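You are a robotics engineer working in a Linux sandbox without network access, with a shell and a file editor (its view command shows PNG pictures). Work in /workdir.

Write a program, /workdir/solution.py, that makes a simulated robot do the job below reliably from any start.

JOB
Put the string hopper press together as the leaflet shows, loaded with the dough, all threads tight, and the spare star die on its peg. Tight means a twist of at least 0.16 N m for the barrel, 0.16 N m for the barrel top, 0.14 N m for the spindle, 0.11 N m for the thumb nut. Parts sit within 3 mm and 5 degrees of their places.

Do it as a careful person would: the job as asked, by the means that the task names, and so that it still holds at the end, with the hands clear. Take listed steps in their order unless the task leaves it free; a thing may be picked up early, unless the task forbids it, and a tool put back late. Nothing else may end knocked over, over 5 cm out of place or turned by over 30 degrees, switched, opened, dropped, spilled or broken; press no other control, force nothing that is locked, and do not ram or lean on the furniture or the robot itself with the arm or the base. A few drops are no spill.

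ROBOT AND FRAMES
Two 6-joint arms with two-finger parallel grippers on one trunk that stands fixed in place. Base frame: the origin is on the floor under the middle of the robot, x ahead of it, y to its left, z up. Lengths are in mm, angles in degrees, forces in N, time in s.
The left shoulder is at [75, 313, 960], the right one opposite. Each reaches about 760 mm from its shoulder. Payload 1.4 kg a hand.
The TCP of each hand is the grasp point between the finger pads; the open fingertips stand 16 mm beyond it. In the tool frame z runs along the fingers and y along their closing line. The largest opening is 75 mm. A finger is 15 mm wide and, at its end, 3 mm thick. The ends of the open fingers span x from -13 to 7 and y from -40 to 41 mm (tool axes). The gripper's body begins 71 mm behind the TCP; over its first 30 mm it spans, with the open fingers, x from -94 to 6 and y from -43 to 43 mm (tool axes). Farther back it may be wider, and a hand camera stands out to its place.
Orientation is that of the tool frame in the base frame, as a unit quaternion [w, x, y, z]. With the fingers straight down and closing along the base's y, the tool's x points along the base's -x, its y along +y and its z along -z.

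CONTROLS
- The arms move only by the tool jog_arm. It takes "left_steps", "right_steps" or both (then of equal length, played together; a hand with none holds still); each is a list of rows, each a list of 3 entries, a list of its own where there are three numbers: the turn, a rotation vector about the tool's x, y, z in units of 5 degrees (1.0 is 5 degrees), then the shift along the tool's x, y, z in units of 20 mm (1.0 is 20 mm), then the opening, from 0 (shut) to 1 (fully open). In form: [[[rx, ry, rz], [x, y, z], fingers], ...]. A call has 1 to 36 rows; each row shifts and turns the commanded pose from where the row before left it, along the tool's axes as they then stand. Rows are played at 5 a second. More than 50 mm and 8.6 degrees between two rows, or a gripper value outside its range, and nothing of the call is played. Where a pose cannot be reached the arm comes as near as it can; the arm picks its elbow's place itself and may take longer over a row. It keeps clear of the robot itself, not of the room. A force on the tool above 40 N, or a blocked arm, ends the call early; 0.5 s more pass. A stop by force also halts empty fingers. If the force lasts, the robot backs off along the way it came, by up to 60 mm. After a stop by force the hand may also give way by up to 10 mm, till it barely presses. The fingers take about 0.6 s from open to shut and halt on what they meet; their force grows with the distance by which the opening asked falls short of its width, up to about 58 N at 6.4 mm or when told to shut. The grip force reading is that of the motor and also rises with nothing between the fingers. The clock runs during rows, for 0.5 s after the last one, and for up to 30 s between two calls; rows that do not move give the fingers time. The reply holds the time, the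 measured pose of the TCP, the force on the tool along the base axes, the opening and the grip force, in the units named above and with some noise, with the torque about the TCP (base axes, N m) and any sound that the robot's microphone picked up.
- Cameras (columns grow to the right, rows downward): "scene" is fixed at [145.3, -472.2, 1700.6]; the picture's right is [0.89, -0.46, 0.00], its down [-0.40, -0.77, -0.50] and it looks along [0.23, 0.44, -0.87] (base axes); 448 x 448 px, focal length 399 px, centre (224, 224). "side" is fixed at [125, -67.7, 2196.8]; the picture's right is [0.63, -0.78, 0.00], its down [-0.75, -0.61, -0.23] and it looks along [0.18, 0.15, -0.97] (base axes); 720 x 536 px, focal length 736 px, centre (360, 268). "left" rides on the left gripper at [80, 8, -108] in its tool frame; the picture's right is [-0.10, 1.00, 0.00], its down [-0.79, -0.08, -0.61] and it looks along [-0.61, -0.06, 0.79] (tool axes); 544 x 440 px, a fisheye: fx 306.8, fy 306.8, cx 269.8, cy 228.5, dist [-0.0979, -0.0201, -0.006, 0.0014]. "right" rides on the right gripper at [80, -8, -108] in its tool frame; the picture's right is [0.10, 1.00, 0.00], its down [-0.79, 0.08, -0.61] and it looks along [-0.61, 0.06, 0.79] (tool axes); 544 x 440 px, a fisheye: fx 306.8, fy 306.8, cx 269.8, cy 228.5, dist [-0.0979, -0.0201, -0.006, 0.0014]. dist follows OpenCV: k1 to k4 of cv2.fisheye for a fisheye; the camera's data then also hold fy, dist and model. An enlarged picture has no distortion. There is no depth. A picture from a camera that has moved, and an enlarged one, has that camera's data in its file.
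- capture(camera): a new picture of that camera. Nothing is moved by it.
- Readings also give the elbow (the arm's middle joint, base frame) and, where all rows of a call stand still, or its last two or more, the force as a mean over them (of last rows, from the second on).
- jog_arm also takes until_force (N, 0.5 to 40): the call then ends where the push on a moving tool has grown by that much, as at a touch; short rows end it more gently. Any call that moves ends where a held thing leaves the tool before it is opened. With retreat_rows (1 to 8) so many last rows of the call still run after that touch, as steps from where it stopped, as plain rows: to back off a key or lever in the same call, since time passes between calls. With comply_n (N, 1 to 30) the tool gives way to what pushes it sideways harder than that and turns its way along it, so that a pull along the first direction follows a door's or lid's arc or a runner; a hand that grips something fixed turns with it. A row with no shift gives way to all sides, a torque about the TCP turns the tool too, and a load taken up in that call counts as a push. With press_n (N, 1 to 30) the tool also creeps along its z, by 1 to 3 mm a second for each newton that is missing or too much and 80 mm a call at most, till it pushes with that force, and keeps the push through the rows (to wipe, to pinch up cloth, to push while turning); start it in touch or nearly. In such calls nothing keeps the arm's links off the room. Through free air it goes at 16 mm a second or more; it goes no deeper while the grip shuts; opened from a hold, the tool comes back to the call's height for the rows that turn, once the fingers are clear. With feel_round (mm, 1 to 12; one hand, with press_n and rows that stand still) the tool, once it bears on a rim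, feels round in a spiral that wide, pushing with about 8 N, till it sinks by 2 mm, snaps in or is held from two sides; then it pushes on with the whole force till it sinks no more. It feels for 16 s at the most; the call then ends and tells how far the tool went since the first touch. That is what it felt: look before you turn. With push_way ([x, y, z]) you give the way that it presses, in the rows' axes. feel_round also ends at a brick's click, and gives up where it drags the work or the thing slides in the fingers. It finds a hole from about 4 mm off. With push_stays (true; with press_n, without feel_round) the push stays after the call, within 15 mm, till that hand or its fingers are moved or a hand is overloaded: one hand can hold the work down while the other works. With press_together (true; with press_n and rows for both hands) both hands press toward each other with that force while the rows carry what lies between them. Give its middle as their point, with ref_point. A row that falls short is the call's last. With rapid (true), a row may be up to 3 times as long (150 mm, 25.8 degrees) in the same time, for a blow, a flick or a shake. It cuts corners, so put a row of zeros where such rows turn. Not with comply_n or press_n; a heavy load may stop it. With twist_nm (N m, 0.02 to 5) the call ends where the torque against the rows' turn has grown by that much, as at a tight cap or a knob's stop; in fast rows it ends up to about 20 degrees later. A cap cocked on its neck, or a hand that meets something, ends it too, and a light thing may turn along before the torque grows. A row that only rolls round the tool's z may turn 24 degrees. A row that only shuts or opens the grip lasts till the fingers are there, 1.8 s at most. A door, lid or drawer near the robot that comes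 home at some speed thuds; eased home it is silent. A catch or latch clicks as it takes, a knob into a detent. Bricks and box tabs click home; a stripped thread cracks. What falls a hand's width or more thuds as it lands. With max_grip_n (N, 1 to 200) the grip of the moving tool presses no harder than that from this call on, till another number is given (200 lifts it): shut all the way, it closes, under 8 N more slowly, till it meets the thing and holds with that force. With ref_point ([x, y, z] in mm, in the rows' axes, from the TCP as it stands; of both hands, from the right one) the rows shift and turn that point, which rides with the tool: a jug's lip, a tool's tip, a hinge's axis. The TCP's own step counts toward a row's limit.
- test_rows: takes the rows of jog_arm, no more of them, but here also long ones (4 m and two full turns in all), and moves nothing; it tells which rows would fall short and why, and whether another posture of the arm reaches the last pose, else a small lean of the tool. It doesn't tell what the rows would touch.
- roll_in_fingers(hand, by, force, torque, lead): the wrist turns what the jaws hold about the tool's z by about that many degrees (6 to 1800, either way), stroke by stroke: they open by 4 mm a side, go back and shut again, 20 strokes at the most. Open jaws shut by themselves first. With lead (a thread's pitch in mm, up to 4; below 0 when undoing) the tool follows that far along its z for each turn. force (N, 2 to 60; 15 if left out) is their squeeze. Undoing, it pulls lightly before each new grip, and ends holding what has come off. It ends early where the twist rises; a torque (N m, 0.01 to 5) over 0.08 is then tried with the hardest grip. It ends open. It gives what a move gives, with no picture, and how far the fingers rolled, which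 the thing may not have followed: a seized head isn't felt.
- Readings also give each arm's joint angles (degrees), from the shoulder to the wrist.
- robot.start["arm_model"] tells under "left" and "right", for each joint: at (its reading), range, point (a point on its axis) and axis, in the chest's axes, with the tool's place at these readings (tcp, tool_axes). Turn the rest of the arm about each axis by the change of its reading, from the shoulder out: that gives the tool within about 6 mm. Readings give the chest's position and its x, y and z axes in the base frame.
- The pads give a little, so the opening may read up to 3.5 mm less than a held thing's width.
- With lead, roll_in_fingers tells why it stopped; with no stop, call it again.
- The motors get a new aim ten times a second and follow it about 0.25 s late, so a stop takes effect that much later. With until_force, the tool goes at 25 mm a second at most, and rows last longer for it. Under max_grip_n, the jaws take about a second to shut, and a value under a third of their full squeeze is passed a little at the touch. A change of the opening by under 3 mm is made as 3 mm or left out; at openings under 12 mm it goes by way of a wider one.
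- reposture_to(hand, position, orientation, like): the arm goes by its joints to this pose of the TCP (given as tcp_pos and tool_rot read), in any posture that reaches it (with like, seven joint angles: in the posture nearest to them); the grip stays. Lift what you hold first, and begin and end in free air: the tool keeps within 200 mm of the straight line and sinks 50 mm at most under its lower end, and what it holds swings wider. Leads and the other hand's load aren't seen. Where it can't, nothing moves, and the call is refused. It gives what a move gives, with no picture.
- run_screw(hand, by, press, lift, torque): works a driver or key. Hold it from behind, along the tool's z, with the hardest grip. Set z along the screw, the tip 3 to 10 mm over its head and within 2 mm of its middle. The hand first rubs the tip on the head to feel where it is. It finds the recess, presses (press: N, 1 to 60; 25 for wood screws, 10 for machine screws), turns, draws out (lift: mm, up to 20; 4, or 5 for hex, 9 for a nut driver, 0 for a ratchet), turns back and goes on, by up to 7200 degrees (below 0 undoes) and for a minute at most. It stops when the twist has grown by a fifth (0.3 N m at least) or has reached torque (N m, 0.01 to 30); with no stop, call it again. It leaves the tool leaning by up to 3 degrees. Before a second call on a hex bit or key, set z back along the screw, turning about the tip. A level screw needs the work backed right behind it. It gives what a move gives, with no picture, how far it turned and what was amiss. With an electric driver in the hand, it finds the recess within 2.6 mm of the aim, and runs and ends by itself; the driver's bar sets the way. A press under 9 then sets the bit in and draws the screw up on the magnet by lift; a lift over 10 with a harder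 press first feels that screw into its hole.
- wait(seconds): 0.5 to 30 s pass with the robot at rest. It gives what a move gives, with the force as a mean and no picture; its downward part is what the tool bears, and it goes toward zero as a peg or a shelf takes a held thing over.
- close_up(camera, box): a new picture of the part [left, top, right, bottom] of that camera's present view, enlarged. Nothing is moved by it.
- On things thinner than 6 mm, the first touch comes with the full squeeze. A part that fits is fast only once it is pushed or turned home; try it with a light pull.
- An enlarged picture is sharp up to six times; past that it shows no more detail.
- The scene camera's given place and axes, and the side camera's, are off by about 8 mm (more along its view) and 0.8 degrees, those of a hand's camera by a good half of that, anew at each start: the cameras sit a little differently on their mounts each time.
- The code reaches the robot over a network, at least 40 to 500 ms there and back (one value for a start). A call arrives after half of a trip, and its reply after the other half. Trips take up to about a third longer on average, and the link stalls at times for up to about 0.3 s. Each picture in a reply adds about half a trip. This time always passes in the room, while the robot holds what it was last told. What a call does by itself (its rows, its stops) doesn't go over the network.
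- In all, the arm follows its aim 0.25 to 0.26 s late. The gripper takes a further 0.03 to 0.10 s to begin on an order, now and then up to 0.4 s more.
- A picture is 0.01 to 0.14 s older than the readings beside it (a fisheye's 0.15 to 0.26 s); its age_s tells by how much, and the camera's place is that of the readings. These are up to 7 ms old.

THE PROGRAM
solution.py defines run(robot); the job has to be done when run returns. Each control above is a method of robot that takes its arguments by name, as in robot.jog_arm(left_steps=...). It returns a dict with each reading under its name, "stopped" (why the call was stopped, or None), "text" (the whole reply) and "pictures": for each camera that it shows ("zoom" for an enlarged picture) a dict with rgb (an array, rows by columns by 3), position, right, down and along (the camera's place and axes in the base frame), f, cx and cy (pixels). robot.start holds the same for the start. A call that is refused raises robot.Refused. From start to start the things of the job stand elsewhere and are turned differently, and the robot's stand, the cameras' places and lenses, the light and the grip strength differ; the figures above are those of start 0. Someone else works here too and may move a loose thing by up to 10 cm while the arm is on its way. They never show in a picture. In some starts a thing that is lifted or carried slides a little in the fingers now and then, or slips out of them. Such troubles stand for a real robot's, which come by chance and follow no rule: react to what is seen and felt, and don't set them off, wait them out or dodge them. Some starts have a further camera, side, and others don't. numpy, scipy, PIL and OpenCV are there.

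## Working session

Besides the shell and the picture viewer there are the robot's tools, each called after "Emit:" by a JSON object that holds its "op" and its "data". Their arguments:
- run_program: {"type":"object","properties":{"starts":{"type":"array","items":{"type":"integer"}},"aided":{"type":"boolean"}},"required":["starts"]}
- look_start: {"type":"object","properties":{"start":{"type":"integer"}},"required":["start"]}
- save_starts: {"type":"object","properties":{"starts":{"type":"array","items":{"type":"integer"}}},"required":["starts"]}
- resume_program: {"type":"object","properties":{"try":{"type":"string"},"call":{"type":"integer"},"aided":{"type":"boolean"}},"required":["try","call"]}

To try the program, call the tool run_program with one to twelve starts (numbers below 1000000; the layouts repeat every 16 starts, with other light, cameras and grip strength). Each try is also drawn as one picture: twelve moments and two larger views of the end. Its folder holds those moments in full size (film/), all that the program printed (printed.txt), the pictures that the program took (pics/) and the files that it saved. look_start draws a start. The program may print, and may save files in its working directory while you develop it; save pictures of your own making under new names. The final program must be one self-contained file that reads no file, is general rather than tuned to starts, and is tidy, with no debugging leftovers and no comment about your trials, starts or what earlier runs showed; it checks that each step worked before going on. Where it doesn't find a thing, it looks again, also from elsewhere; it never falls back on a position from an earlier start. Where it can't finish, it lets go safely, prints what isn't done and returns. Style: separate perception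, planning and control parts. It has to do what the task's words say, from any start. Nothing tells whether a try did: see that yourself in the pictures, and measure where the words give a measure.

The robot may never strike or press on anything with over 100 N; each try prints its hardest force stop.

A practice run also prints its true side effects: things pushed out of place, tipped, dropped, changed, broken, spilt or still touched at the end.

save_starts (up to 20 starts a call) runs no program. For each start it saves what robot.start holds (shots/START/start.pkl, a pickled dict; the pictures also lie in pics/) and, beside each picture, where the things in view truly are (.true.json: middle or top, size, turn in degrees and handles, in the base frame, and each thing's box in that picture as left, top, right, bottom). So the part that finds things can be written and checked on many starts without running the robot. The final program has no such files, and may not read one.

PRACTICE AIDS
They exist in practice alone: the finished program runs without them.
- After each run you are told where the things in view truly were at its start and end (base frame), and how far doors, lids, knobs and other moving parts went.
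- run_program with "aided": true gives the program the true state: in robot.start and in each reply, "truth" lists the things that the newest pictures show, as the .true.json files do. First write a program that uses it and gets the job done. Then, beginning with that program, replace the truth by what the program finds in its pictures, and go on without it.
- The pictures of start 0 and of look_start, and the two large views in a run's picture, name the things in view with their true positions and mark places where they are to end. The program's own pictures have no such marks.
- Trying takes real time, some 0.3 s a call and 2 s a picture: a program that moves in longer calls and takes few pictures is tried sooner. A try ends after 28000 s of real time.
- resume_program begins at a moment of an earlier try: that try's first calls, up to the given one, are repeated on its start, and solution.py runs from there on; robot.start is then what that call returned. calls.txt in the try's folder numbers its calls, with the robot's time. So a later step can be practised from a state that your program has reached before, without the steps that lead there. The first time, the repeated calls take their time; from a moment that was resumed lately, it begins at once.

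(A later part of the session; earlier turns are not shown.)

```bash
cd /workdir; ls; wc -l src/*.py dev/*.py; cat src/00_head.py src/10_geometry.py src/20_models.py
```

```text
__pycache__
dev
pics
runs
shots
solution.py
src
start0
    18 src/00_head.py
   303 src/10_geometry.py
   173 src/20_models.py
    41 src/25_chain.py
   241 src/30_fit.py
    85 src/32_search.py
    84 src/34_reckon.py
   183 src/36_world.py
   270 src/40_plan.py
   242 src/50_arm.py
   494 src/60_job.py
    17 dev/core.py
    17 dev/e1.py
    27 dev/e2.py
    18 dev/e3.py
    31 dev/e4.py
    11 dev/e5.py
    30 dev/e6.py
    17 dev/e7.py
     5 dev/ed.py
     3 dev/full.py
   108 dev/hooks.py
    26 dev/k1.py
    33 dev/k2.py
    16 dev/k3.py
    12 dev/k4.py
     7 dev/k5.py
    33 dev/kin0.py
    24 dev/leaf.py
    48 dev/lib0.py
    43 dev/looks.py
    16 dev/meas.py
    15 dev/mont.py
    23 dev/s1.py
    20 dev/s3.py
    14 dev/s4.py
    15 dev/s5.py
    16 dev/s6.py
    18 dev/s7.py
    24 dev/s8.py
    14 dev/t.py
    14 dev/t1.py
    10 dev/t2.py
    17 dev/t3.py
    13 dev/t4.py
    15 dev/t5.py
    14 dev/t6.py
    11 dev/truth.py
     8 dev/x1.py
    12 dev/x2.py
    15 dev/x3.py
    21 dev/x4.py
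    29 dev/x5.py
    25 dev/x6.py
    16 dev/x7.py
     8 dev/x8.py
    10 dev/x9.py
  3073 total
"""Puts the string hopper press together as its leaflet shows.

Lengths are in mm, angles in degrees, forces in N. Poses are 4 x 4 matrices; a twist is a
shift followed by a rotation vector, both along the base axes.
"""

from contextlib import suppress
from dataclasses import dataclass
from functools import cache, cached_property

import cv2
import numpy as np
from scipy.spatial import ConvexHull
from scipy.spatial.transform import Rotation


class Trouble(Exception):
    """A step did not work out."""


# ======================================================================
# Geometry
# ======================================================================

UP = np.array([0.0, 0.0, 1.0])


def unit(v):
    v = np.asarray(v, float)
    return v / np.maximum(np.linalg.norm(v, axis=-1, keepdims=True), 1e-12)


def norm(v):
    return float(np.linalg.norm(v))


def wrap(angle, period=360.0):
    return (angle + period / 2) % period - period / 2


def rotation(vector):
    """Rotation matrix of a rotation vector in degrees."""
    return cv2.Rodrigues(np.radians(np.asarray(vector, float)))[0]


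def rotation_vector(matrix):
    return Rotation.from_matrix(matrix[:3, :3]).as_rotvec(degrees=True)


def pose(position=(0, 0, 0), turn=(0, 0, 0)):
    """4 x 4 pose from a position and a rotation matrix or vector."""
    turn = np.asarray(turn, float)
    result = np.eye(4)
    result[:3, :3] = turn if turn.ndim == 2 else rotation(turn)
    result[:3, 3] = position
    return result


def upright(x, y, z, yaw=0.0):
    return pose((x, y, z), (0, 0, yaw))


def inverse(frame):
    return pose(-frame[:3, :3].T @ frame[:3, 3], frame[:3, :3].T)


def apply(frame, points):
    return np.asarray(points, float) @ frame[:3, :3].T + frame[:3, 3]


def shifted(frame, shift):
    return pose(frame[:3, 3] + shift, frame[:3, :3])


def turned(frame, turn, pivot):
    """The frame turned by a rotation vector (base axes) about a point."""
    matrix = rotation(turn)
    return pose(pivot + matrix @ (frame[:3, 3] - pivot), matrix @ frame[:3, :3])


def nudged(frame, twist):
    """The frame shifted by twist[:3] and turned by twist[3:] about its origin."""
    return pose(frame[:3, 3] + twist[:3], rotation(twist[3:]) @ frame[:3, :3])


def difference(frame, reference):
    """The twist for which nudged(reference, twist) is the frame."""
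    return np.r_[frame[:3, 3] - reference[:3, 3],
                 rotation_vector(frame[:3, :3] @ reference[:3, :3].T)]


def carry_twist(origin, point):
    """The matrix that turns a twist about the origin into the same motion told about the point."""
    matrix = np.eye(6)
    matrix[:3, 3:] = np.radians(np.cross(np.eye(3), point - origin)).T
    return matrix


def yaw_of(frame):
    return np.degrees(np.arctan2(frame[1, 0], frame[0, 0]))


def lean_of(frame):
    """Rotation vector that takes the vertical to the frame's z axis."""
    axis = np.cross(UP, frame[:3, 2])
    return unit(axis) * np.degrees(np.arctan2(norm(axis), frame[2, 2]))


def heading(angle):
    return np.array([np.cos(np.radians(angle)), np.sin(np.radians(angle)), 0.0])


def bearing(vector):
    return np.degrees(np.arctan2(vector[1], vector[0]))


def spaced(length, step):
    count = max(1, int(round(length / step)))
    return (np.arange(count) + 0.5) / count


class Turned:
    """A solid of revolution; its profile (r, z) runs counter-clockwise round the material."""

    def __init__(self, profile, frame=None, plain=()):
        self.profile = np.array(profile, float)
        self.frame = np.eye(4) if frame is None else frame
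        self.back = inverse(self.frame)
        self.rims = [p for i, p in enumerate(self.profile) if p[0] > 0 and i not in plain]
        self.walls = [(a, b) for a, b in zip(self.profile, np.roll(self.profile, -1, 0))
                      if a[0] + b[0] > 0]

    def edges(self, eye, step):
        """Points and tangents of the rims and of the outline as seen from the eye."""
        eye = apply(self.back, eye)
        points, tangents = [np.zeros((0, 3))], [np.zeros((0, 3))]
        for r, z in self.rims:
            angle = 2 * np.pi * spaced(2 * np.pi * r, min(step, r))
            cos, sin = np.cos(angle), np.sin(angle)
            points.append(np.c_[r * cos, r * sin, np.full_like(cos, z)])
            tangents.append(np.c_[-sin, cos, 0 * cos])
        for (r0, z0), (r1, z1) in self.walls:
            if z1 - z0 < step:
                continue
            cosine = (r0 + (r0 - r1) * (z0 - eye[2]) / (z1 - z0)) / max(norm(eye[:2]), 1e-6)
            for side in (-1, 1) if abs(cosine) < 1 else ():
                out = heading(bearing(eye) + side * np.degrees(np.arccos(cosine)))
                a, b = out * r0 + UP * z0, out * r1 + UP * z1
                points.append(a + np.outer(spaced(norm(b - a), step), b - a))
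                tangents.append(np.tile(unit(b - a), (len(points[-1]), 1)))
        return apply(self.frame, np.vstack(points)), np.vstack(tangents) @ self.frame[:3, :3].T

    def hides(self, points, eye):
        """Which of the points have this solid between them and the eye."""
        p = apply(self.back, points)
        sight = apply(self.back, eye) - p
        reach = np.linalg.norm(sight, axis=1)
        d = sight / reach[:, None]
        d[np.abs(d[:, 2]) < 1e-9, 2] = 1e-9
        hidden = np.zeros(len(p), bool)
        for (r0, z0), (r1, z1) in self.walls:
            if abs(z1 - z0) < 1e-6:
                t = (z0 - p[:, 2]) / d[:, 2]
                r = np.hypot(p[:, 0] + t * d[:, 0], p[:, 1] + t * d[:, 1])
                hidden |= (t > 0.3) & (t < reach) & (r > min(r0, r1)) & (r < max(r0, r1) - 0.01)
                continue
            slope = (r1 - r0) / (z1 - z0)
            r = r0 - 0.02 * np.sign(z1 - z0) + slope * (p[:, 2] - z0)
            a = d[:, 0] ** 2 + d[:, 1] ** 2 - (slope * d[:, 2]) ** 2 + 1e-12
            b = p[:, 0] * d[:, 0] + p[:, 1] * d[:, 1] - r * slope * d[:, 2]
            square = b * b - a * (p[:, 0] ** 2 + p[:, 1] ** 2 - r * r)
            for sign in (-1, 1):
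                t = (-b + sign * np.sqrt(np.maximum(square, 0))) / a
                z = p[:, 2] + t * d[:, 2]
                hidden |= ((square > 0) & (t > 0.3) & (t < reach)
                           & (z > min(z0, z1)) & (z < max(z0, z1)))
        return hidden

    def distance(self, points):
        """How far the points lie outside the solid (negative inside)."""
        p = apply(self.back, points)
        flat = np.c_[np.hypot(p[:, 0], p[:, 1]), p[:, 2]]
        nearest, inside = np.full(len(p), np.inf), np.zeros(len(p), bool)
        for a, b in self.walls:
            share = np.clip((flat - a) @ (b - a) / ((b - a) @ (b - a)), 0, 1)
            nearest = np.minimum(nearest, np.hypot(*(flat - a - np.outer(share, b - a)).T))
            if a[1] != b[1]:
                share = (flat[:, 1] - a[1]) / (b[1] - a[1])
                inside ^= (((flat[:, 1] >= a[1]) != (flat[:, 1] >= b[1]))
                           & (flat[:, 0] < a[0] + share * (b[0] - a[0])))
        return np.where(inside, -nearest, nearest)

    def hulls(self):
        """Corners of convex pieces whose pictures together make up the solid's picture."""
        ring = np.array([heading(angle) for angle in range(0, 360, 15)])
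        return [apply(self.frame, np.vstack([ring * r + UP * z for r, z in (a, b)]))
                for a, b in self.walls if b[1] > a[1]]


class Block:
    """The convex hull of some corners. Its edges are its outline and its sharp creases.

    seams are heights at which it goes on in another block, without an edge.
    """

    def __init__(self, corners, crease=40.0, seams=()):
        self.corners = np.array(corners, float)
        hull = ConvexHull(self.corners)
        self.planes = hull.equations
        pairs = [(f, g, np.delete(hull.simplices[f], k))
                 for f, row in enumerate(hull.neighbors) for k, g in enumerate(row) if g > f]
        pairs = [pair for pair in pairs
                 if not any((self.corners[pair[2], 2] == z).all() for z in seams)]
        self.faces = np.array([pair[:2] for pair in pairs])
        self.ends = self.corners[np.array([pair[2] for pair in pairs])]
        normals = self.planes[self.faces, :3]
        self.sharp = (normals[:, 0] * normals[:, 1]).sum(1) < np.cos(np.radians(crease))

    def edges(self, eye, step):
        facing = (self.planes @ np.r_[eye, 1] > 0)[self.faces].sum(1)
        points, tangents = [np.zeros((0, 3))], [np.zeros((0, 3))]
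        for a, b in self.ends[(facing == 1) | ((facing == 2) & self.sharp)]:
            if norm(b - a) > 0.4 * step:
                points.append(a + np.outer(spaced(norm(b - a), step), b - a))
                tangents.append(np.tile(unit(b - a), (len(points[-1]), 1)))
        return np.vstack(points), np.vstack(tangents)

    def hides(self, points, eye):
        start = points @ self.planes[:, :3].T + self.planes[:, 3] + 0.05
        rate = (eye - points) @ self.planes[:, :3].T
        t = -start / np.where(np.abs(rate) < 1e-9, 1e-9, rate)
        enter = np.where(rate < 0, t, 0).max(1)
        leave = np.where(rate >= 0, t, 1).min(1)
        return enter < leave

    def distance(self, points):
        return (points @ self.planes[:, :3].T + self.planes[:, 3]).max(1)

    def hulls(self):
        return [self.corners]


class Lines:
    """Edges that belong to no solid of their own: a closed line through some corners."""

    def __init__(self, corners):
        self.corners = np.array(corners, float)

    def edges(self, eye, step):
        pairs = list(zip(self.corners, np.roll(self.corners, -1, 0)))
        points = [a + np.outer(spaced(norm(b - a), step), b - a) for a, b in pairs]
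        tangents = [np.tile(unit(b - a), (len(p), 1)) for (a, b), p in zip(pairs, points)]
        return np.vstack(points), np.vstack(tangents)

    def hides(self, points, eye):
        return np.zeros(len(points), bool)

    def distance(self, points):
        return np.full(len(points), np.inf)

    def hulls(self):
        return []


class Group:
    """Shapes that stand together at some pose. Those of a blank group show no edges."""

    def __init__(self, shapes, frame=None, blank=False):
        self.shapes, self.blank = shapes, blank
        self.pose = np.eye(4) if frame is None else frame.copy()

    @property
    def position(self):
        return self.pose[:3, 3]

    def edges(self, eye, step):
        eye = apply(inverse(self.pose), eye)
        parts = [(np.zeros((0, 3)),) * 2]
        parts += [shape.edges(eye, step) for shape in self.shapes if not self.blank]
        points, tangents = map(np.vstack, zip(*parts))
        return apply(self.pose, points), tangents @ self.pose[:3, :3].T

    def hides(self, points, eye):
        back = inverse(self.pose)
        points, eye = apply(back, points), apply(back, eye)
        hidden = np.zeros(len(points), bool)
        for shape in self.shapes:
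            if not hidden.all():
                hidden[~hidden] = shape.hides(points[~hidden], eye)
        return hidden

    def distance(self, points):
        points = apply(inverse(self.pose), points)
        return np.min([np.full(len(points), np.inf),
                       *(shape.distance(points) for shape in self.shapes)], 0)

    def hulls(self):
        return [apply(self.pose, hull) for shape in self.shapes for hull in shape.hulls()]


def rod(a, b, radius):
    a, b = np.array(a, float), np.array(b, float)
    z = unit(b - a)
    x = unit(np.cross(z, [0.3, 1.0, 0.1]))
    profile = [(0, 0), (radius, 0), (radius, norm(b - a)), (0, norm(b - a))]
    return Turned(profile, pose(a, np.c_[x, np.cross(z, x), z]), plain=(1, 2))


def slab(x, y, z, length, width, radius, pieces=6):
    """Corners of a level rectangle with rounded corners."""
    corners = []
    for quarter, (sx, sy) in enumerate(((1, 1), (-1, 1), (-1, -1), (1, -1))):
        centre = np.array([x + sx * (length / 2 - radius), y + sy * (width / 2 - radius), z])
        angles = np.linspace(0, 90, pieces + 1) if radius else [0]
        corners += [centre + radius * heading(90 * quarter + a) for a in angles]
    return corners


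def box(x, y, z):
    """The block between these ranges along the three axes."""
    return Block([(a, b, c) for a in x for b in y for c in z])


# ======================================================================
# The kit and the hand. Each part has its own frame, with z up from its underside.
# ======================================================================

PLATE = (-25.0, 183.6, 135.6, 30.0)     # middle along x, length, width, corner radius
PEG_X = -89.1                           # the stand's frame lies on the axis of its ring
RING_WIDTH, RING_TOP = 54.0, 82.0
TRAY_FLOOR = 4.0
SQUARE_MOUTH = 241.5                    # the handle's height when it meets the spindle's square


@dataclass(eq=False)
class Kind:
    """What is known of a part beforehand."""

    name: str
    shapes: list
    colours: tuple              # the colour classes that it shows
    height: float
    radius: float
    seat: tuple = (0, 0, 0)     # its place in the stand's frame
    period: float = 0.0         # the turn after which it looks the same; 0 if it is round
    rest: float = TRAY_FLOOR    # the height over the table at which it waits
    holder: tuple = ()          # shapes that stay behind when it is taken
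    patch: tuple = ()           # the shapes that show its colour, if not all do
    width: float = 0.0          # where it is gripped: its width there,
    grip: float = 0.0           # the height of the fingertips,
    leeway: float = 2.0         # how far that may be off,
    squeeze: float = 30.0       # the force,
    bite: float = 9.0           # how much less than its width the fingers are asked for,
    tilt: float = 10.0          # and the tilt of the hand that suits best
    weight: float = 0.0
    mouth: float = 0.0          # the height of its underside when it first meets the press
    play: float = 0.8           # how far aside it may be there
    release: float = 0.0        # and when it is let go or its thread begins
    rocking: float = 3.5        # how far it may lean in its seat
    pitch: float = 0.0
    tight: float = 0.0          # the twist in N m that it needs


def stand_shapes():
    x, length, width, corner = PLATE
    levels = ((2.0, 1.4), (3.4, 0.0), (10.3, 0.0), (11.7, 1.4))
    plate = [c for z, cut in levels
             for c in slab(x, 0, z, length - 2 * cut, width - 2 * cut, corner - cut)]
    shapes = [
        Block(plate, crease=60),
        Turned([(20.4, 61), (36.03, 61), (36.03, 70), (27.02, 70), (27.02, 81.15), (26.4, 82),
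                (24.8, 82), (24.1, 81.3), (24.1, 79), (20.4, 79), (20.4, 70)], plain=(5, 7)),
        Turned([(0, 11.7), (13, 11.7), (13, 19.8), (2.7, 19.8), (2.7, 27.8), (1.45, 29.9),
                (0, 29.9)], pose((PEG_X, 0, 0)))]
    for out in map(heading, (0, 120, 240)):
        shapes += [rod(out * 55.85 + UP * 18, out * 54.4 + UP * 38, 4.2),
                   rod(out * 52.6 + UP * 46, out * 38.7 + UP * 60, 4.2),
                   Turned([(0, 11.7), (7.9, 11.7), (5.95, 16.7), (0, 16.7)], pose(out * 56.1))]
    return shapes


def handle_shapes():
    shapes = [box((-11, 11), (-10.8, 10.8), (0, 7.7)), Lines(slab(0, 0, 7.7, 9.9, 9.9, 0))]
    rounding = [(3.9 * (1 - np.sin(a)), 3.9 * (1 - np.cos(a))) for a in np.radians((0, 30, 60, 90))]
    for side in (-1, 1):
        wood = [c for rise, cut in rounding for z in (rise, 15 - rise)
                for c in slab(41 * side, 0, z, 42 - 2 * cut, 17.8 - 2 * cut, 3.9 - cut, 3)]
        shapes += [Block(wood, crease=89), box((11 * side, 20 * side), (-7, 7), (1.2, 6.7))]
    return shapes


STAND = Kind(
    "stand", stand_shapes(), ("red", "brass"), RING_TOP, 130, period=360, rest=0,
    width=RING_WIDTH, grip=74.5, squeeze=50)
STAR_DIE = Kind(
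    "star die", [Turned([(0, 0), (23.5, 0), (23.5, 3), (0, 3)])],
    ("pale",), 3, 23.5, (PEG_X, 0, 19.8), rest=14, width=47, grip=-2.5, leeway=1.5, squeeze=20, weight=0.3,
    mouth=29.9, release=21)
BRASS_DIE = Kind(
    "brass die",
    [Turned([(0, 0), (23, 0), (23.5, 0.5), (23.5, 2.5), (23, 3), (0, 3)], plain=(1, 3))],
    ("brass",), 3, 23.5, (0, 0, 79), rest=14, width=47, grip=-0.7, leeway=1, squeeze=20, tilt=0, weight=0.3,
    mouth=82, release=82, rocking=1.8)
BARREL = Kind(
    "barrel",
    [Turned([(27.5, 0), (30.55, 0), (30.55, 15.1), (26.5, 18.4), (26.5, 80.8), (25.2, 82),
             (22.45, 82), (22.45, 12), (27.5, 12)], plain=(5,))],
    ("brass",), 82, 31, (0, 0, 70), width=53.2, grip=52, squeeze=40, weight=3.3,
    mouth=82, release=76, pitch=2, tight=0.16)
DOUGH = Kind(
    "dough",
    [Turned([(0, 0), (18.7, 0), (20.7, 2), (20.7, 51), (18.7, 54), (0, 54)], plain=(1, 3))],
    ("pale",), 54, 20.7, (0, 0, 82), width=41.4, grip=41, squeeze=3, bite=6.5, weight=0.8,
    mouth=152, release=115)
PISTON = Kind(
    "piston",
    [Turned([(0, 0), (20.1, 0), (21.5, 1.4), (21.5, 8), (8, 8), (8, 24), (0, 24)], plain=(1,))],
    ("pale",), 24, 21.5, (0, 0, 136), width=16, grip=13, squeeze=30, weight=0.5,
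    mouth=152, release=138)
TOP = Kind(
    "barrel top",
    [Turned([(27, 0), (30, 0), (30, 20), (26, 24), (11, 24), (11, 36), (6.5, 36), (5.3, 34.8),
             (5.3, 10), (27, 10)], plain=(7, 8, 9))],
    ("brass",), 36, 30, (0, 0, 142), width=60, grip=7, squeeze=40, weight=1.8,
    mouth=152, release=148, pitch=2, tight=0.16)
SPINDLE = Kind(
    "spindle",
    [Turned([(0, 0), (3.7, 0), (4.95, 1.3), (4.95, 60), (11.95, 60), (11.95, 72), (2.92, 72),
             (2.92, 89), (2, 90.3), (0, 90.3)], plain=(1, 3, 6, 7)),
     Block([*slab(0, 0, 72, 8.56, 8.56, 0.6, 1), *slab(0, 0, 78.9, 8.56, 8.56, 0.6, 1),
            *slab(0, 0, 79.5, 7.36, 7.36, 0)], crease=30)],
    ("pale",), 90, 12, (0, 0, 162), period=90,
    patch=(Turned([(0, 60), (12, 60), (12, 72), (4, 72), (3, 90), (0, 90)]),),
    holder=(Turned([(6.2, 0), (11, 0), (11, 22), (6.2, 22)]),),
    width=24, grip=60, squeeze=40, weight=0.8, mouth=178, play=1.4, release=174, pitch=3, tight=0.14)
HANDLE = Kind(
    "cross handle", handle_shapes(), ("wood", "pale"), 15, 63, (0, 0, 234), period=180,
    width=21.6, grip=2, leeway=1.2, squeeze=40, weight=0.6, mouth=252.3, release=235.5)
NUT = Kind(
    "thumb nut", [Turned([(0, 0), (11, 0), (11, 20), (6, 24), (0, 24)])],
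    ("brass",), 24, 11, (0, 0, 242), width=22, grip=14, leeway=1.5, squeeze=45, weight=0.5,
    mouth=252.3, release=248, pitch=1, tight=0.11)
PARTS = (STAR_DIE, BRASS_DIE, BARREL, DOUGH, PISTON, TOP, SPINDLE, HANDLE, NUT)


@cache
def held_shapes(kind, gap):
    """A part's shapes between fingers that close along its y. The dough gives in the grip."""
    if kind is not DOUGH:
        return kind.shapes
    ring = np.array([heading(angle) for angle in np.arange(0, 360, 7.5)]) * (1, gap / kind.width, 0)
    return [Block(np.vstack([ring * r + UP * z for r, z in kind.shapes[0].profile if r]), crease=30)]


FULL_GAP = 75.0
FINGERTIP = np.array([0.6, 0.0, 16.0])      # the middle between the fingers' ends, in tool axes
FINGER_FRONT = 6.55
# Cuts through a finger: z, back edge inside and outside, thickness in front and at the back.
FINGER_CUTS = ((16.0, -5.3, -5.3, 2.96, 2.96), (-10.65, -28.1, -28.1, 7.14, 7.04),
               (-32.0, -42.7, -48.7, 15.6, 14.65), (-50.0, -96.0, -96.0, 23.0, 18.0),
               (-60.0, -96.0, -96.0, 23.0, 18.0))
# Balls (x, y, z, radius) round the gripper's body, its camera and the wrist.
HAND_BALLS = np.array([(x, y, -80, 22) for x in (-80, -45, -10) for y in (-42, -14, 14, 42)]
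                      + [(88, y, -120, 26) for y in (-12, 12)] + [(45, 0, -135, 28)]
                      + [(-44, 0, z, 48) for z in (-130, -170, -210, -240)], float)


def finger_cut(index, gap, side):
    z, inner_back, outer_back, front, back = FINGER_CUTS[index]
    y = gap / 2 + 0.0246 * (FINGERTIP[2] - z)
    return np.array([(FINGER_FRONT, side * y, z), (inner_back, side * y, z),
                     (outer_back, side * (y + back), z), (FINGER_FRONT, side * (y + front), z)])


def hand_shapes(gap):
    """The gripper as its camera sees it; only the fingers' ends are modelled closely."""
    seams = [cut[0] for cut in FINGER_CUTS[1:]]
    pieces = [[Block(np.vstack([finger_cut(i, gap, side), finger_cut(i + 1, gap, side)]), 170, seams)
               for side in (-1, 1)] for i in range(len(FINGER_CUTS) - 1)]
    body = box((-100, 12), (-66, 66), (-200, -56))
    return [*pieces[0], *pieces[1], Group([*pieces[2], *pieces[3], body], blank=True)]


@cache
def hand_balls(gap):
    """Balls (x, y, z, radius) that cover the hand's surface, in tool axes."""
    points = []
    for side in (-1, 1):
        for i, rows in enumerate((6, 3, 3)):
            for share in np.arange(rows + (i == 2)) / rows:
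                cut = (1 - share) * finger_cut(i, gap, side) + share * finger_cut(i + 1, gap, side)
                for a, b in (cut[:2], cut[2:]):
                    points += list(np.linspace(a, b, 2 + int(norm(a - b) / 9)))
    return np.vstack([np.c_[points, np.zeros(len(points))], HAND_BALLS])
```

```bash
cd /workdir; cat src/60_job.py
```

```text
# ======================================================================
# Control: the job
# ======================================================================

# Looks at the stand from which an arm learns its errors: distance, turn, tilt and roll.
LESSONS = ((290, 0, 10, 0), (250, 55, 5, 0), (330, 25, 30, 12), (250, -55, 5, 0),
           (330, -25, 30, -12), (220, 0, 20, 0))
# Places to look for parts from: ahead, aside of the stand's first place, and the hand's turn.
SURVEY_SPOTS = ((470, 265, 0), (470, 200, 25), (520, 320, -25), (380, 265, 0), (400, 60, 0))
# The tray on which each part is looked for first.
TRAYS = {kind: "left" if kind in (STAR_DIE, BRASS_DIE, DOUGH, TOP) else "right" for kind in PARTS}
ATTEMPTS = 6
DRAG = 6.0              # about what it takes to slide the stand
SCREW_PUSH = 2.0
LAST_STRETCH = 45.0     # the end of a thread, which is turned in small steps
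FIRM_TWIST = 1.8 * max(kind.tight for kind in PARTS)


class Job:
    def __init__(self, robot):
        self.robot = robot
        chest = pose(robot.start["chest position"])
        reckoner = Reckoner({side: Chain(robot.start["arm_model"][side], chest) for side in SIDES})
        self.arms = {side: Arm(robot, side, reckoner) for side in SIDES}
        self.world = World(reckoner)
        self.middle = 0.0       # the y of the stand as it was found, between the two trays
        self.parked = set()

    # Getting about

    def travel(self, arm, joints):
        """Takes the arm through free air to a posture."""
        if joints is None:
            raise Trouble("a pose is out of reach")
        self.parked.discard(arm)
        self.check(arm.follow(free_path(self.world, arm, joints)))

    def slide(self, arm, goal, speed=12.0, **options):
        """Takes the hand straight to a pose."""
        self.check(arm.follow(straight_path(arm, goal), speed, **options))

    @staticmethod
    def check(stopped):
        if stopped:
            raise Trouble(f"a move was stopped: {stopped}")

    def park(self, arm):
        yaw = 25 * np.sign(arm.foot[1])
        tip = arm.foot * (1, 1, 0) + 270 * heading(yaw) + UP * (self.world.table + 230)
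        if arm not in self.parked:
            self.travel(arm, reach(arm, hand_pose(tip, yaw, 10)))
            self.parked.add(arm)

    def make_room(self, arm):
        """Takes the other arm out of this one's way."""
        for other in self.arms.values():
            if other is not arm:
                self.park(other)

    def back_out(self, arm, distance=30.0):
        """Draws the open hand back along its fingers."""
        self.slide(arm, shifted(arm.tool, -distance * arm.tool[:3, 2]))

    # Getting to know the table

    def spot_stand(self):
        """Finds the stand roughly, in the pictures at hand or else from new places."""
        world, pictures = self.world, self.robot.start["pictures"]
        views = [arm.place_view(View(pictures[side])) for side, arm in self.arms.items()]
        views += [View(picture) for name, picture in pictures.items() if name not in SIDES]
        if world.find_stand(views, doubt=15):
            return
        for arm in self.arms.values():
            self.travel(arm, vantage(world, arm, np.array([480, 0, world.table]), 400))
            found = world.find_stand([arm.look()], doubt=15)
            self.park(arm)
            if found:
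                return
        raise Trouble("the stand is not to be seen")

    def see_press(self, arm, points, doubted=None, slide=4.0):
        """Looks at the press and corrects the hand's pose by it, searching for it if need be."""
        world = self.world
        view = arm.look(np.vstack([points, *(arm.load().hulls() if arm.held else ())]))
        if arm.held and not fit_hold(arm, view, [world.press()]):
            raise Trouble(f"the {arm.held.name} is not to be seen in the hand")
        if world.fix_hand(arm, view, doubted, slide):
            return view
        view = arm.look() if view.dist is None else view
        if world.fix_hand(arm, view, doubted, slide):
            return view
        if world.find_stand([view], doubt=15) and world.fix_hand(arm, view, doubted, 15):
            return view
        raise Trouble("the stand is not to be seen")

    def learn_arm(self, arm):
        """Looks at the stand from several sides, which shows the arm's and the camera's errors."""
        world, mounted, learnt = self.world, False, 0
        arm.asked_gap = FULL_GAP
        for distance, *stance in LESSONS:
            joints = vantage(world, arm, apply(world.stand, (PLATE[0], 0, 30)), distance, *stance)
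            if joints is None:
                continue
            self.travel(arm, joints)
            if not mounted:
                fingers = np.vstack([finger_cut(i, FULL_GAP, side) for i in (0, 1) for side in (-1, 1)])
                mounted = fit_camera_mount(arm, arm.look(apply(arm.tool, 1.2 * fingers)))
            if mounted and not learnt:
                world.find_stand([arm.look()], doubt=20)
            if mounted:
                self.see_press(arm, np.vstack(world.press().hulls()), slide=20 if learnt < 3 else 8)
                learnt += 1
        if learnt < 3:
            raise Trouble(f"the {arm.side} arm could not be measured")

    def survey(self, arm, kinds):
        """Looks over the table from one place after another till these parts are found."""
        world, side = self.world, np.sign(arm.foot[1])
        for x, y, turn in SURVEY_SPOTS:
            point = np.array([x, self.middle + side * y, world.table])
            joints = vantage(world, arm, point, 370, side * turn, tilt=5, below=24)
            if joints is not None:
                self.travel(arm, joints)
                view = arm.look()
                world.map_bare_table(view)
                world.find_parts(view)
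                if all(map(world.knows, kinds)):
                    return

    def prepare(self):
        world = self.world
        self.spot_stand()
        self.middle = world.stand[1, 3]
        for arm in self.arms.values():
            self.park(arm)
        for arm in self.arms.values():
            self.learn_arm(arm)
            self.travel(arm, vantage(world, arm, world.stand[:3, 3] - (110, 0, 0), 370, 0, 0, 0, 20))
            world.map_bare_table(arm.look())
            self.survey(arm, [kind for kind in PARTS if TRAYS[kind] == arm.side])
            self.park(arm)

    def drag_stand(self, shift):
        """Takes the stand by its ring and slides it over the table."""
        world = self.world
        target = world.stand[:3, 3] + shift
        arm = min(self.arms.values(), key=lambda arm: norm(arm.foot - world.stand[:3, 3]))
        tip = apply(world.stand, UP * STAND.grip)
        cost, yaw, tilt = min((*best_yaw(world, arm, tip, rate_yaws(arm, tip), tilt, FULL_GAP, 35),
                               tilt) for tilt in TILTS[2:])
        if yaw is None:
            raise Trouble("the stand cannot be reached")
        arm.asked_gap = FULL_GAP
        self.make_room(arm)
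        self.travel(arm, reach(arm, hand_pose(tip + UP * 30, yaw, tilt)))
        self.see_press(arm, around(tip, 70))
        if norm(apply(world.stand, UP * STAND.grip) - tip) > 20:
            raise Trouble("the stand is not where it was")
        goal = hand_pose(apply(world.stand, UP * STAND.grip), yaw, tilt)
        self.slide(arm, shifted(goal, UP * 3))
        arm.settle(goal, FINGERTIP, across=1.5, height=1.5)
        if arm.grip(STAND):
            grasp = inverse(arm.tool) @ world.stand
            shift = (target - world.stand[:3, 3]) * (1, 1, 0)
            arm.pull(straight_path(arm, shifted(arm.tool, shift), 18), DRAG * unit(shift))
            arm.relax()
            world.reckoner.put_stand(arm.tool @ grasp)
        arm.set_gap(FULL_GAP)
        self.back_out(arm, 40)
        self.see_press(arm, around(apply(world.stand, UP * 40), 90), slide=8)

    def draw_stand_near(self):
        """Slides the stand toward the robot, where both hands can work on it from above."""
        for _ in range(3):
            shift = plan_drag(self.world, self.arms)
            if shift is None:
                return
            try:
                self.drag_stand(shift)
            except Trouble as trouble:
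                print(f"Taking the stand again: {trouble}.")
                self.step_back()

    # Taking a part

    def see_part(self, arm, kind, slide=10.0):
        points = np.vstack(Group(kind.shapes, self.world.loose[kind]).hulls())
        view = arm.look(np.vstack([points + slide + 3, points - slide - 3]))
        if not self.world.fix_part(view, kind, slide):
            self.world.refute(kind)
            raise Trouble(f"the {kind.name} is not where it was")

    def locate(self, kind):
        """Searches the table for a part, on its own tray first."""
        for arm in sorted(self.arms.values(), key=lambda arm: arm.side != TRAYS[kind]):
            if not self.world.knows(kind):
                self.make_room(arm)
                self.survey(arm, [kind])
        if kind not in self.world.loose:
            raise Trouble(f"the {kind.name} is not to be seen")

    def take(self, kind):
        """Picks a part up, and returns the arm that holds it."""
        world = self.world
        arm, tilt, yaw = plan_grasp(world, self.arms.values(), kind)
        self.make_room(arm)

        def grasp(above=0.0):
            return hand_pose(apply(world.loose[kind], UP * (grip_height(kind, tilt) + above)), yaw, tilt)

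        arm.asked_gap = open_gap(kind)
        self.travel(arm, reach(arm, grasp(hover_height(kind))))
        self.see_part(arm, kind)
        arm.settle(grasp(hover_height(kind)), FINGERTIP, across=3, height=8, lean=3)
        self.slide(arm, grasp(1.0))
        for _ in range(3):
            arm.settle(grasp(), FINGERTIP, across=1.3, height=kind.leeway, rounds=8)
            self.see_part(arm, kind, slide=3)
            miss = arm.miss(grasp(), FINGERTIP)
            if norm(miss[:2]) < 2.0 and abs(miss[2]) < kind.leeway + 0.5:
                break
        if not arm.grip(kind):
            raise Trouble(f"the fingers did not close on the {kind.name}")
        hold = inverse(arm.tool) @ pose(world.loose.pop(kind)[:3, 3], UP * hand_yaw(arm.tool))
        hold[1, 3] -= apply(hold, UP * kind.grip)[1]
        arm.held, arm.hold, arm.first_hold = kind, hold, hold
        self.slide(arm, shifted(arm.tool, UP * (35 if kind.holder else 18)))
        return arm

    # Bringing it to its seat

    def over_seat(self, kind, level):
        """The point over a part's seat at this height from the table."""
        return apply(self.world.stand, (*kind.seat[:2], level))

    def level(self, arm):
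        """The height of the held part's underside from the table."""
        return arm.load().position[2] - self.world.table

    def bring(self, arm, yaw):
        """Carries the part to some way over its mouth, and looks at the two."""
        kind = arm.held
        self.travel(arm, reach(arm, carrying_pose(arm, self.over_seat(kind, kind.mouth + RISE), yaw)))
        self.see_press(arm, around(self.over_seat(kind, kind.mouth - 20), 70))

    def line_up(self, arm, yaw, mouth, above=4.0, falling=False):
        """Holds the part so that sinking, or falling, takes it to a mouth. Tells if it is so."""
        kind, spot = arm.held, self.over_seat(arm.held, mouth)

        def goal(level):
            way = -UP if falling else arm.sinking(arm.hold[:3, 3])[0]
            return carrying_pose(arm, self.over_seat(kind, mouth) - way * (level - mouth), yaw)

        if abs(self.level(arm) - mouth - above) > 3:
            self.slide(arm, goal(mouth + above + 1))
        for _ in range(5):
            arm.settle(goal(mouth + above), arm.hold[:3, 3], across=2.5, height=1.8, rounds=6)
            arm.settle(goal(self.level(arm)), arm.hold[:3, 3], 0.75 * kind.play, 3, 3, rounds=8)
            self.see_press(arm, around(spot, 50), slide=0)
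            miss = arm.miss(goal(self.level(arm)), arm.hold[:3, 3])
            if norm(miss[:2]) < kind.play or (self.level(arm) < mouth - 1 and not falling):
                return True
        return False

    def enter(self, arm, yaw, mouth, depth):
        """Lowers the part by some depth into or over a mouth, again and again till it goes."""
        kind, spot = arm.held, self.over_seat(arm.held, mouth)
        for _ in range(6):
            self.line_up(arm, yaw, mouth)
            self.check(arm.sink(self.level(arm) - mouth + depth + 1.5))
            self.see_press(arm, around(spot, 50), slide=0)
            if self.level(arm) < mouth - 0.45 * depth:
                return
            self.check(arm.sink(-4))
        raise Trouble(f"the {kind.name} does not go in")

    def put_in(self, arm, yaw):
        """Takes the part from over its mouth down to where it is let go or its thread begins."""
        kind = arm.held
        if kind is BRASS_DIE:
            # The fingers cannot follow it into its recess, so it falls the last little way.
            over_tips = (arm.load().position - apply(arm.tool, FINGERTIP))[2]
            if not self.line_up(arm, yaw, kind.mouth + max(over_tips, 0), 2.5, falling=True):
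                raise Trouble(f"the {kind.name} does not come to rest over its recess")
            return
        self.enter(arm, yaw, kind.mouth, min(kind.mouth - kind.release, 6))
        if kind is HANDLE:
            self.enter(arm, yaw, SQUARE_MOUTH, SQUARE_MOUTH - kind.release)
        elif self.level(arm) > kind.release + 2.5:
            self.slide(arm, carrying_pose(arm, self.over_seat(kind, kind.release), yaw), speed=6)

    def place(self, arm, shunned):
        """Puts the held part in, starts its thread if it has one, and lets go."""
        world, kind = self.world, arm.held
        tilt = hand_tilt(carrying_pose(arm, arm.load().position, hand_yaw(arm.tool)))
        yaw = plan_seating(world, arm, kind, tilt, shunned)[1]
        if yaw is None:
            raise Trouble(f"the {kind.name} cannot be brought to its place")
        shunned.append(yaw)
        self.bring(arm, yaw)
        self.put_in(arm, yaw)
        level = self.start_thread(arm) if kind.pitch else kind.seat[2]
        facing = yaw_of(inverse(world.stand) @ arm.load().pose)
        world.fitted[kind] = upright(*kind.seat[:2], level, facing)
        arm.held = None
        arm.set_gap(kind.width + 10)
        self.back_out(arm)

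    def confirm(self, arm, kind):
        """Looks whether a part that was let go lies in its seat."""
        view = self.see_press(arm, around(self.over_seat(kind, kind.release), 60), kind)
        frame, seated = self.world.find_in_seat(view, kind)
        if not seated:
            self.doubt(kind, frame)

    def doubt(self, kind, miss):
        del self.world.fitted[kind]
        raise Trouble(f"the {kind.name} is not in its seat")

    # Threads

    def turn(self, arm, aim, angle, pitch=0.0, push=0.0, **options):
        """Turns the hand about the press's axis, from the pose it aims at, along a thread.

        Returns the new aim and the angle that was turned, which is less after a stop.
        """
        def screwed(by):
            return shifted(turned(aim, UP * by, self.world.stand[:3, 3]), UP * by * pitch / 360)

        angles = np.linspace(0, angle, 2 + int(abs(angle) / 8))
        if arm.swing([screwed(by) for by in angles], push, **options):
            angle = angle / 2 + wrap(hand_yaw(arm.tool) - hand_yaw(aim) - angle / 2)
        return screwed(angle), angle

    def start_thread(self, arm):
        """Gives the held part its first stroke. Returns the height at which that leaves it."""
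        kind = arm.held
        aim = carrying_pose(arm, self.over_seat(kind, kind.release), hand_yaw(arm.tool))
        stroke = stroke_range(self.world, arm, aim)[0]
        angle = self.turn(arm, aim, stroke, kind.pitch, SCREW_PUSH, twist_nm=0.15)[1]
        if not arm.feels(kind) or angle > 0.5 * stroke:
            raise Trouble(f"the {kind.name} does not take its thread")
        arm.relax()
        return kind.release + angle * kind.pitch / 360

    def grip_point(self, kind):
        return apply(self.world.stand @ self.world.fitted[kind], UP * kind.grip)

    def see_thread(self, arm, kind):
        view = self.see_press(arm, around(self.grip_point(kind) - UP * 20, 60), kind)
        if not self.world.fix_height(view, kind):
            self.doubt(kind, None)

    def grip_anew(self, arm, kind, yaw, tilt, look):
        """Turns the open hand round a part on its thread to a bearing, and grips the part."""
        tip = self.grip_point(kind) + UP * 3 * (kind is NUT)
        now = hand_yaw(arm.tool), hand_tilt(arm.tool)
        change = np.array([wrap(yaw - now[0] - 90) + 90, tilt - now[1]])
        shares = np.linspace(0, 1, 2 + int(norm(change) / 8))
        self.check(arm.swing([hand_pose(tip, *(now + share * change)) for share in shares]))
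        if look:
            self.see_thread(arm, kind)
        arm.settle(hand_pose(self.grip_point(kind), yaw, tilt), FINGERTIP, across=2.5,
                   height=kind.leeway + 1, lean=3, rounds=4)
        if not arm.grip(kind):
            raise Trouble(f"the fingers did not close on the {kind.name}")

    def tighten(self, arm, kind, stroke, idle):
        """Turns on in small steps till the twist is firm, or as firm as grip and stand allow.

        idle is what the twist reads in free turning. Tells if the part is tight.
        """
        aim, twists = arm.tool, [0.0]
        while stroke < 0:
            aim, angle = self.turn(arm, aim, -4 if twists[-1] < 0.06 else -2, kind.pitch)
            stroke -= min(angle, -1)
            twists.append(arm.twist - idle)
            reached = np.convolve(twists, (0.5, 0.5), "valid")
            yielding = len(reached) > 8 and reached[-6:].max() < reached[:-6].max() + 0.02
            if reached[-1] > FIRM_TWIST or (yielding and reached.max() > 1.3 * kind.tight):
                self.turn(arm, aim, 1.5, kind.pitch)
                return True
        return False

    def screw_home(self, kind):
        """Turns a part down its thread stroke by stroke with the nearer arm, and tightens it."""
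        world, frame = self.world, self.world.fitted[kind]
        arm = min(self.arms.values(), key=lambda arm: norm(arm.foot - world.stand[:3, 3]))
        self.make_room(arm)
        running, tightening = (plan_strokes(world, arm, self.grip_point(kind), wanted)
                               for wanted in (180, 60))
        start = hand_pose(self.grip_point(kind), running[2] - 20, running[0])
        arm.asked_gap = open_gap(kind)
        self.travel(arm, reach(arm, shifted(start, -hover_height(kind) * start[:3, 2])))
        self.see_thread(arm, kind)
        self.slide(arm, hand_pose(self.grip_point(kind) + UP * 2, running[2] - 20, running[0]))
        idle, tight = [], False
        for count in range(60):
            left = (frame[2, 3] - kind.seat[2]) * 360 / kind.pitch - LAST_STRETCH
            tilt, low, high = running if left > 10 else tightening
            if left <= 10:
                high = min(high, (low + high) / 2 + 40)
            self.grip_anew(arm, kind, high, tilt, look=count % 4 == 3)
            if left > 10:
                stroke = max(low - high, -left)
                angle = self.turn(arm, arm.tool, stroke, kind.pitch, twist_nm=0.15)[1]
                frame[2, 3] += angle * kind.pitch / 360
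                if angle == stroke:
                    idle.append(arm.twist)
            else:
                tight = self.tighten(arm, kind, low - high, np.median(idle or [0.08]))
            arm.set_gap(kind.width + 14)
            if tight:
                break
        else:
            raise Trouble(f"the {kind.name} does not get tight")
        frame[2, 3] = kind.seat[2]
        self.back_out(arm, 20)
        self.confirm(arm, kind)
        if kind is SPINDLE:
            self.read_square(arm)
        self.back_out(arm, 15)

    def read_square(self, arm):
        """Finds how the spindle's square stands, first roughly and then facing one of its sides."""
        world = self.world
        square = around(apply(world.stand @ world.fitted[SPINDLE], UP * 72), 25)
        world.fix_square(arm.look(square))
        facing = yaw_of(world.stand @ world.fitted[SPINDLE]) - outward(arm, world.stand[:3, 3])
        angle = wrap(outward(arm, world.stand[:3, 3]) + wrap(facing, 90) - hand_yaw(arm.tool))
        self.turn(arm, arm.tool, np.clip(angle, *stroke_range(world, arm, arm.tool)))
        world.fix_square(arm.look(square))

    # The job as a whole

    def step_back(self):
        """Brings the hands into free air after a mishap. A part that is still held stays so."""
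        for arm in self.arms.values():
            if arm in self.parked:
                continue
            arm.relax()
            if arm.held and not arm.feels(arm.held):
                arm.held = None
            with suppress(Trouble):
                if arm.held:
                    level = self.level(arm)
                    self.slide(arm, shifted(arm.tool, UP * np.clip(arm.held.mouth + 10 - level, 5, 50)))
                else:
                    arm.set_gap(max(arm.asked_gap, arm.gap + 10))
                    self.back_out(arm)

    def fit(self, kind):
        """Fits one part, going on from wherever a mishap leaves it."""
        world, shunned = self.world, []
        for attempt in range(1, ATTEMPTS + 1):
            try:
                if kind not in world.fitted:
                    arm = next((arm for arm in self.arms.values() if arm.held), None)
                    if not arm and kind not in world.loose:
                        self.locate(kind)
                    arm = arm or self.take(kind)
                    self.place(arm, shunned)
                    if not kind.pitch:
                        self.confirm(arm, kind)
                if kind.pitch:
                    self.screw_home(kind)
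                return
            except Trouble as trouble:
                if attempt == ATTEMPTS:
                    raise
                print(f"Trying the {kind.name} again: {trouble}.")
                self.step_back()

    def withdraw(self):
        self.step_back()
        for arm in self.arms.values():
            with suppress(Trouble):
                self.park(arm)


def run(robot):
    job, open_parts = Job(robot), list(PARTS)
    try:
        job.prepare()
        job.draw_stand_near()
        while open_parts:
            job.fit(open_parts[0])
            del open_parts[0]
        print("The press is together, and the star die is on its peg.")
    except (Trouble, robot.Refused) as trouble:
        print(f"Stopped: {trouble}. Not done:", ", ".join(kind.name for kind in open_parts))
    job.withdraw()
```

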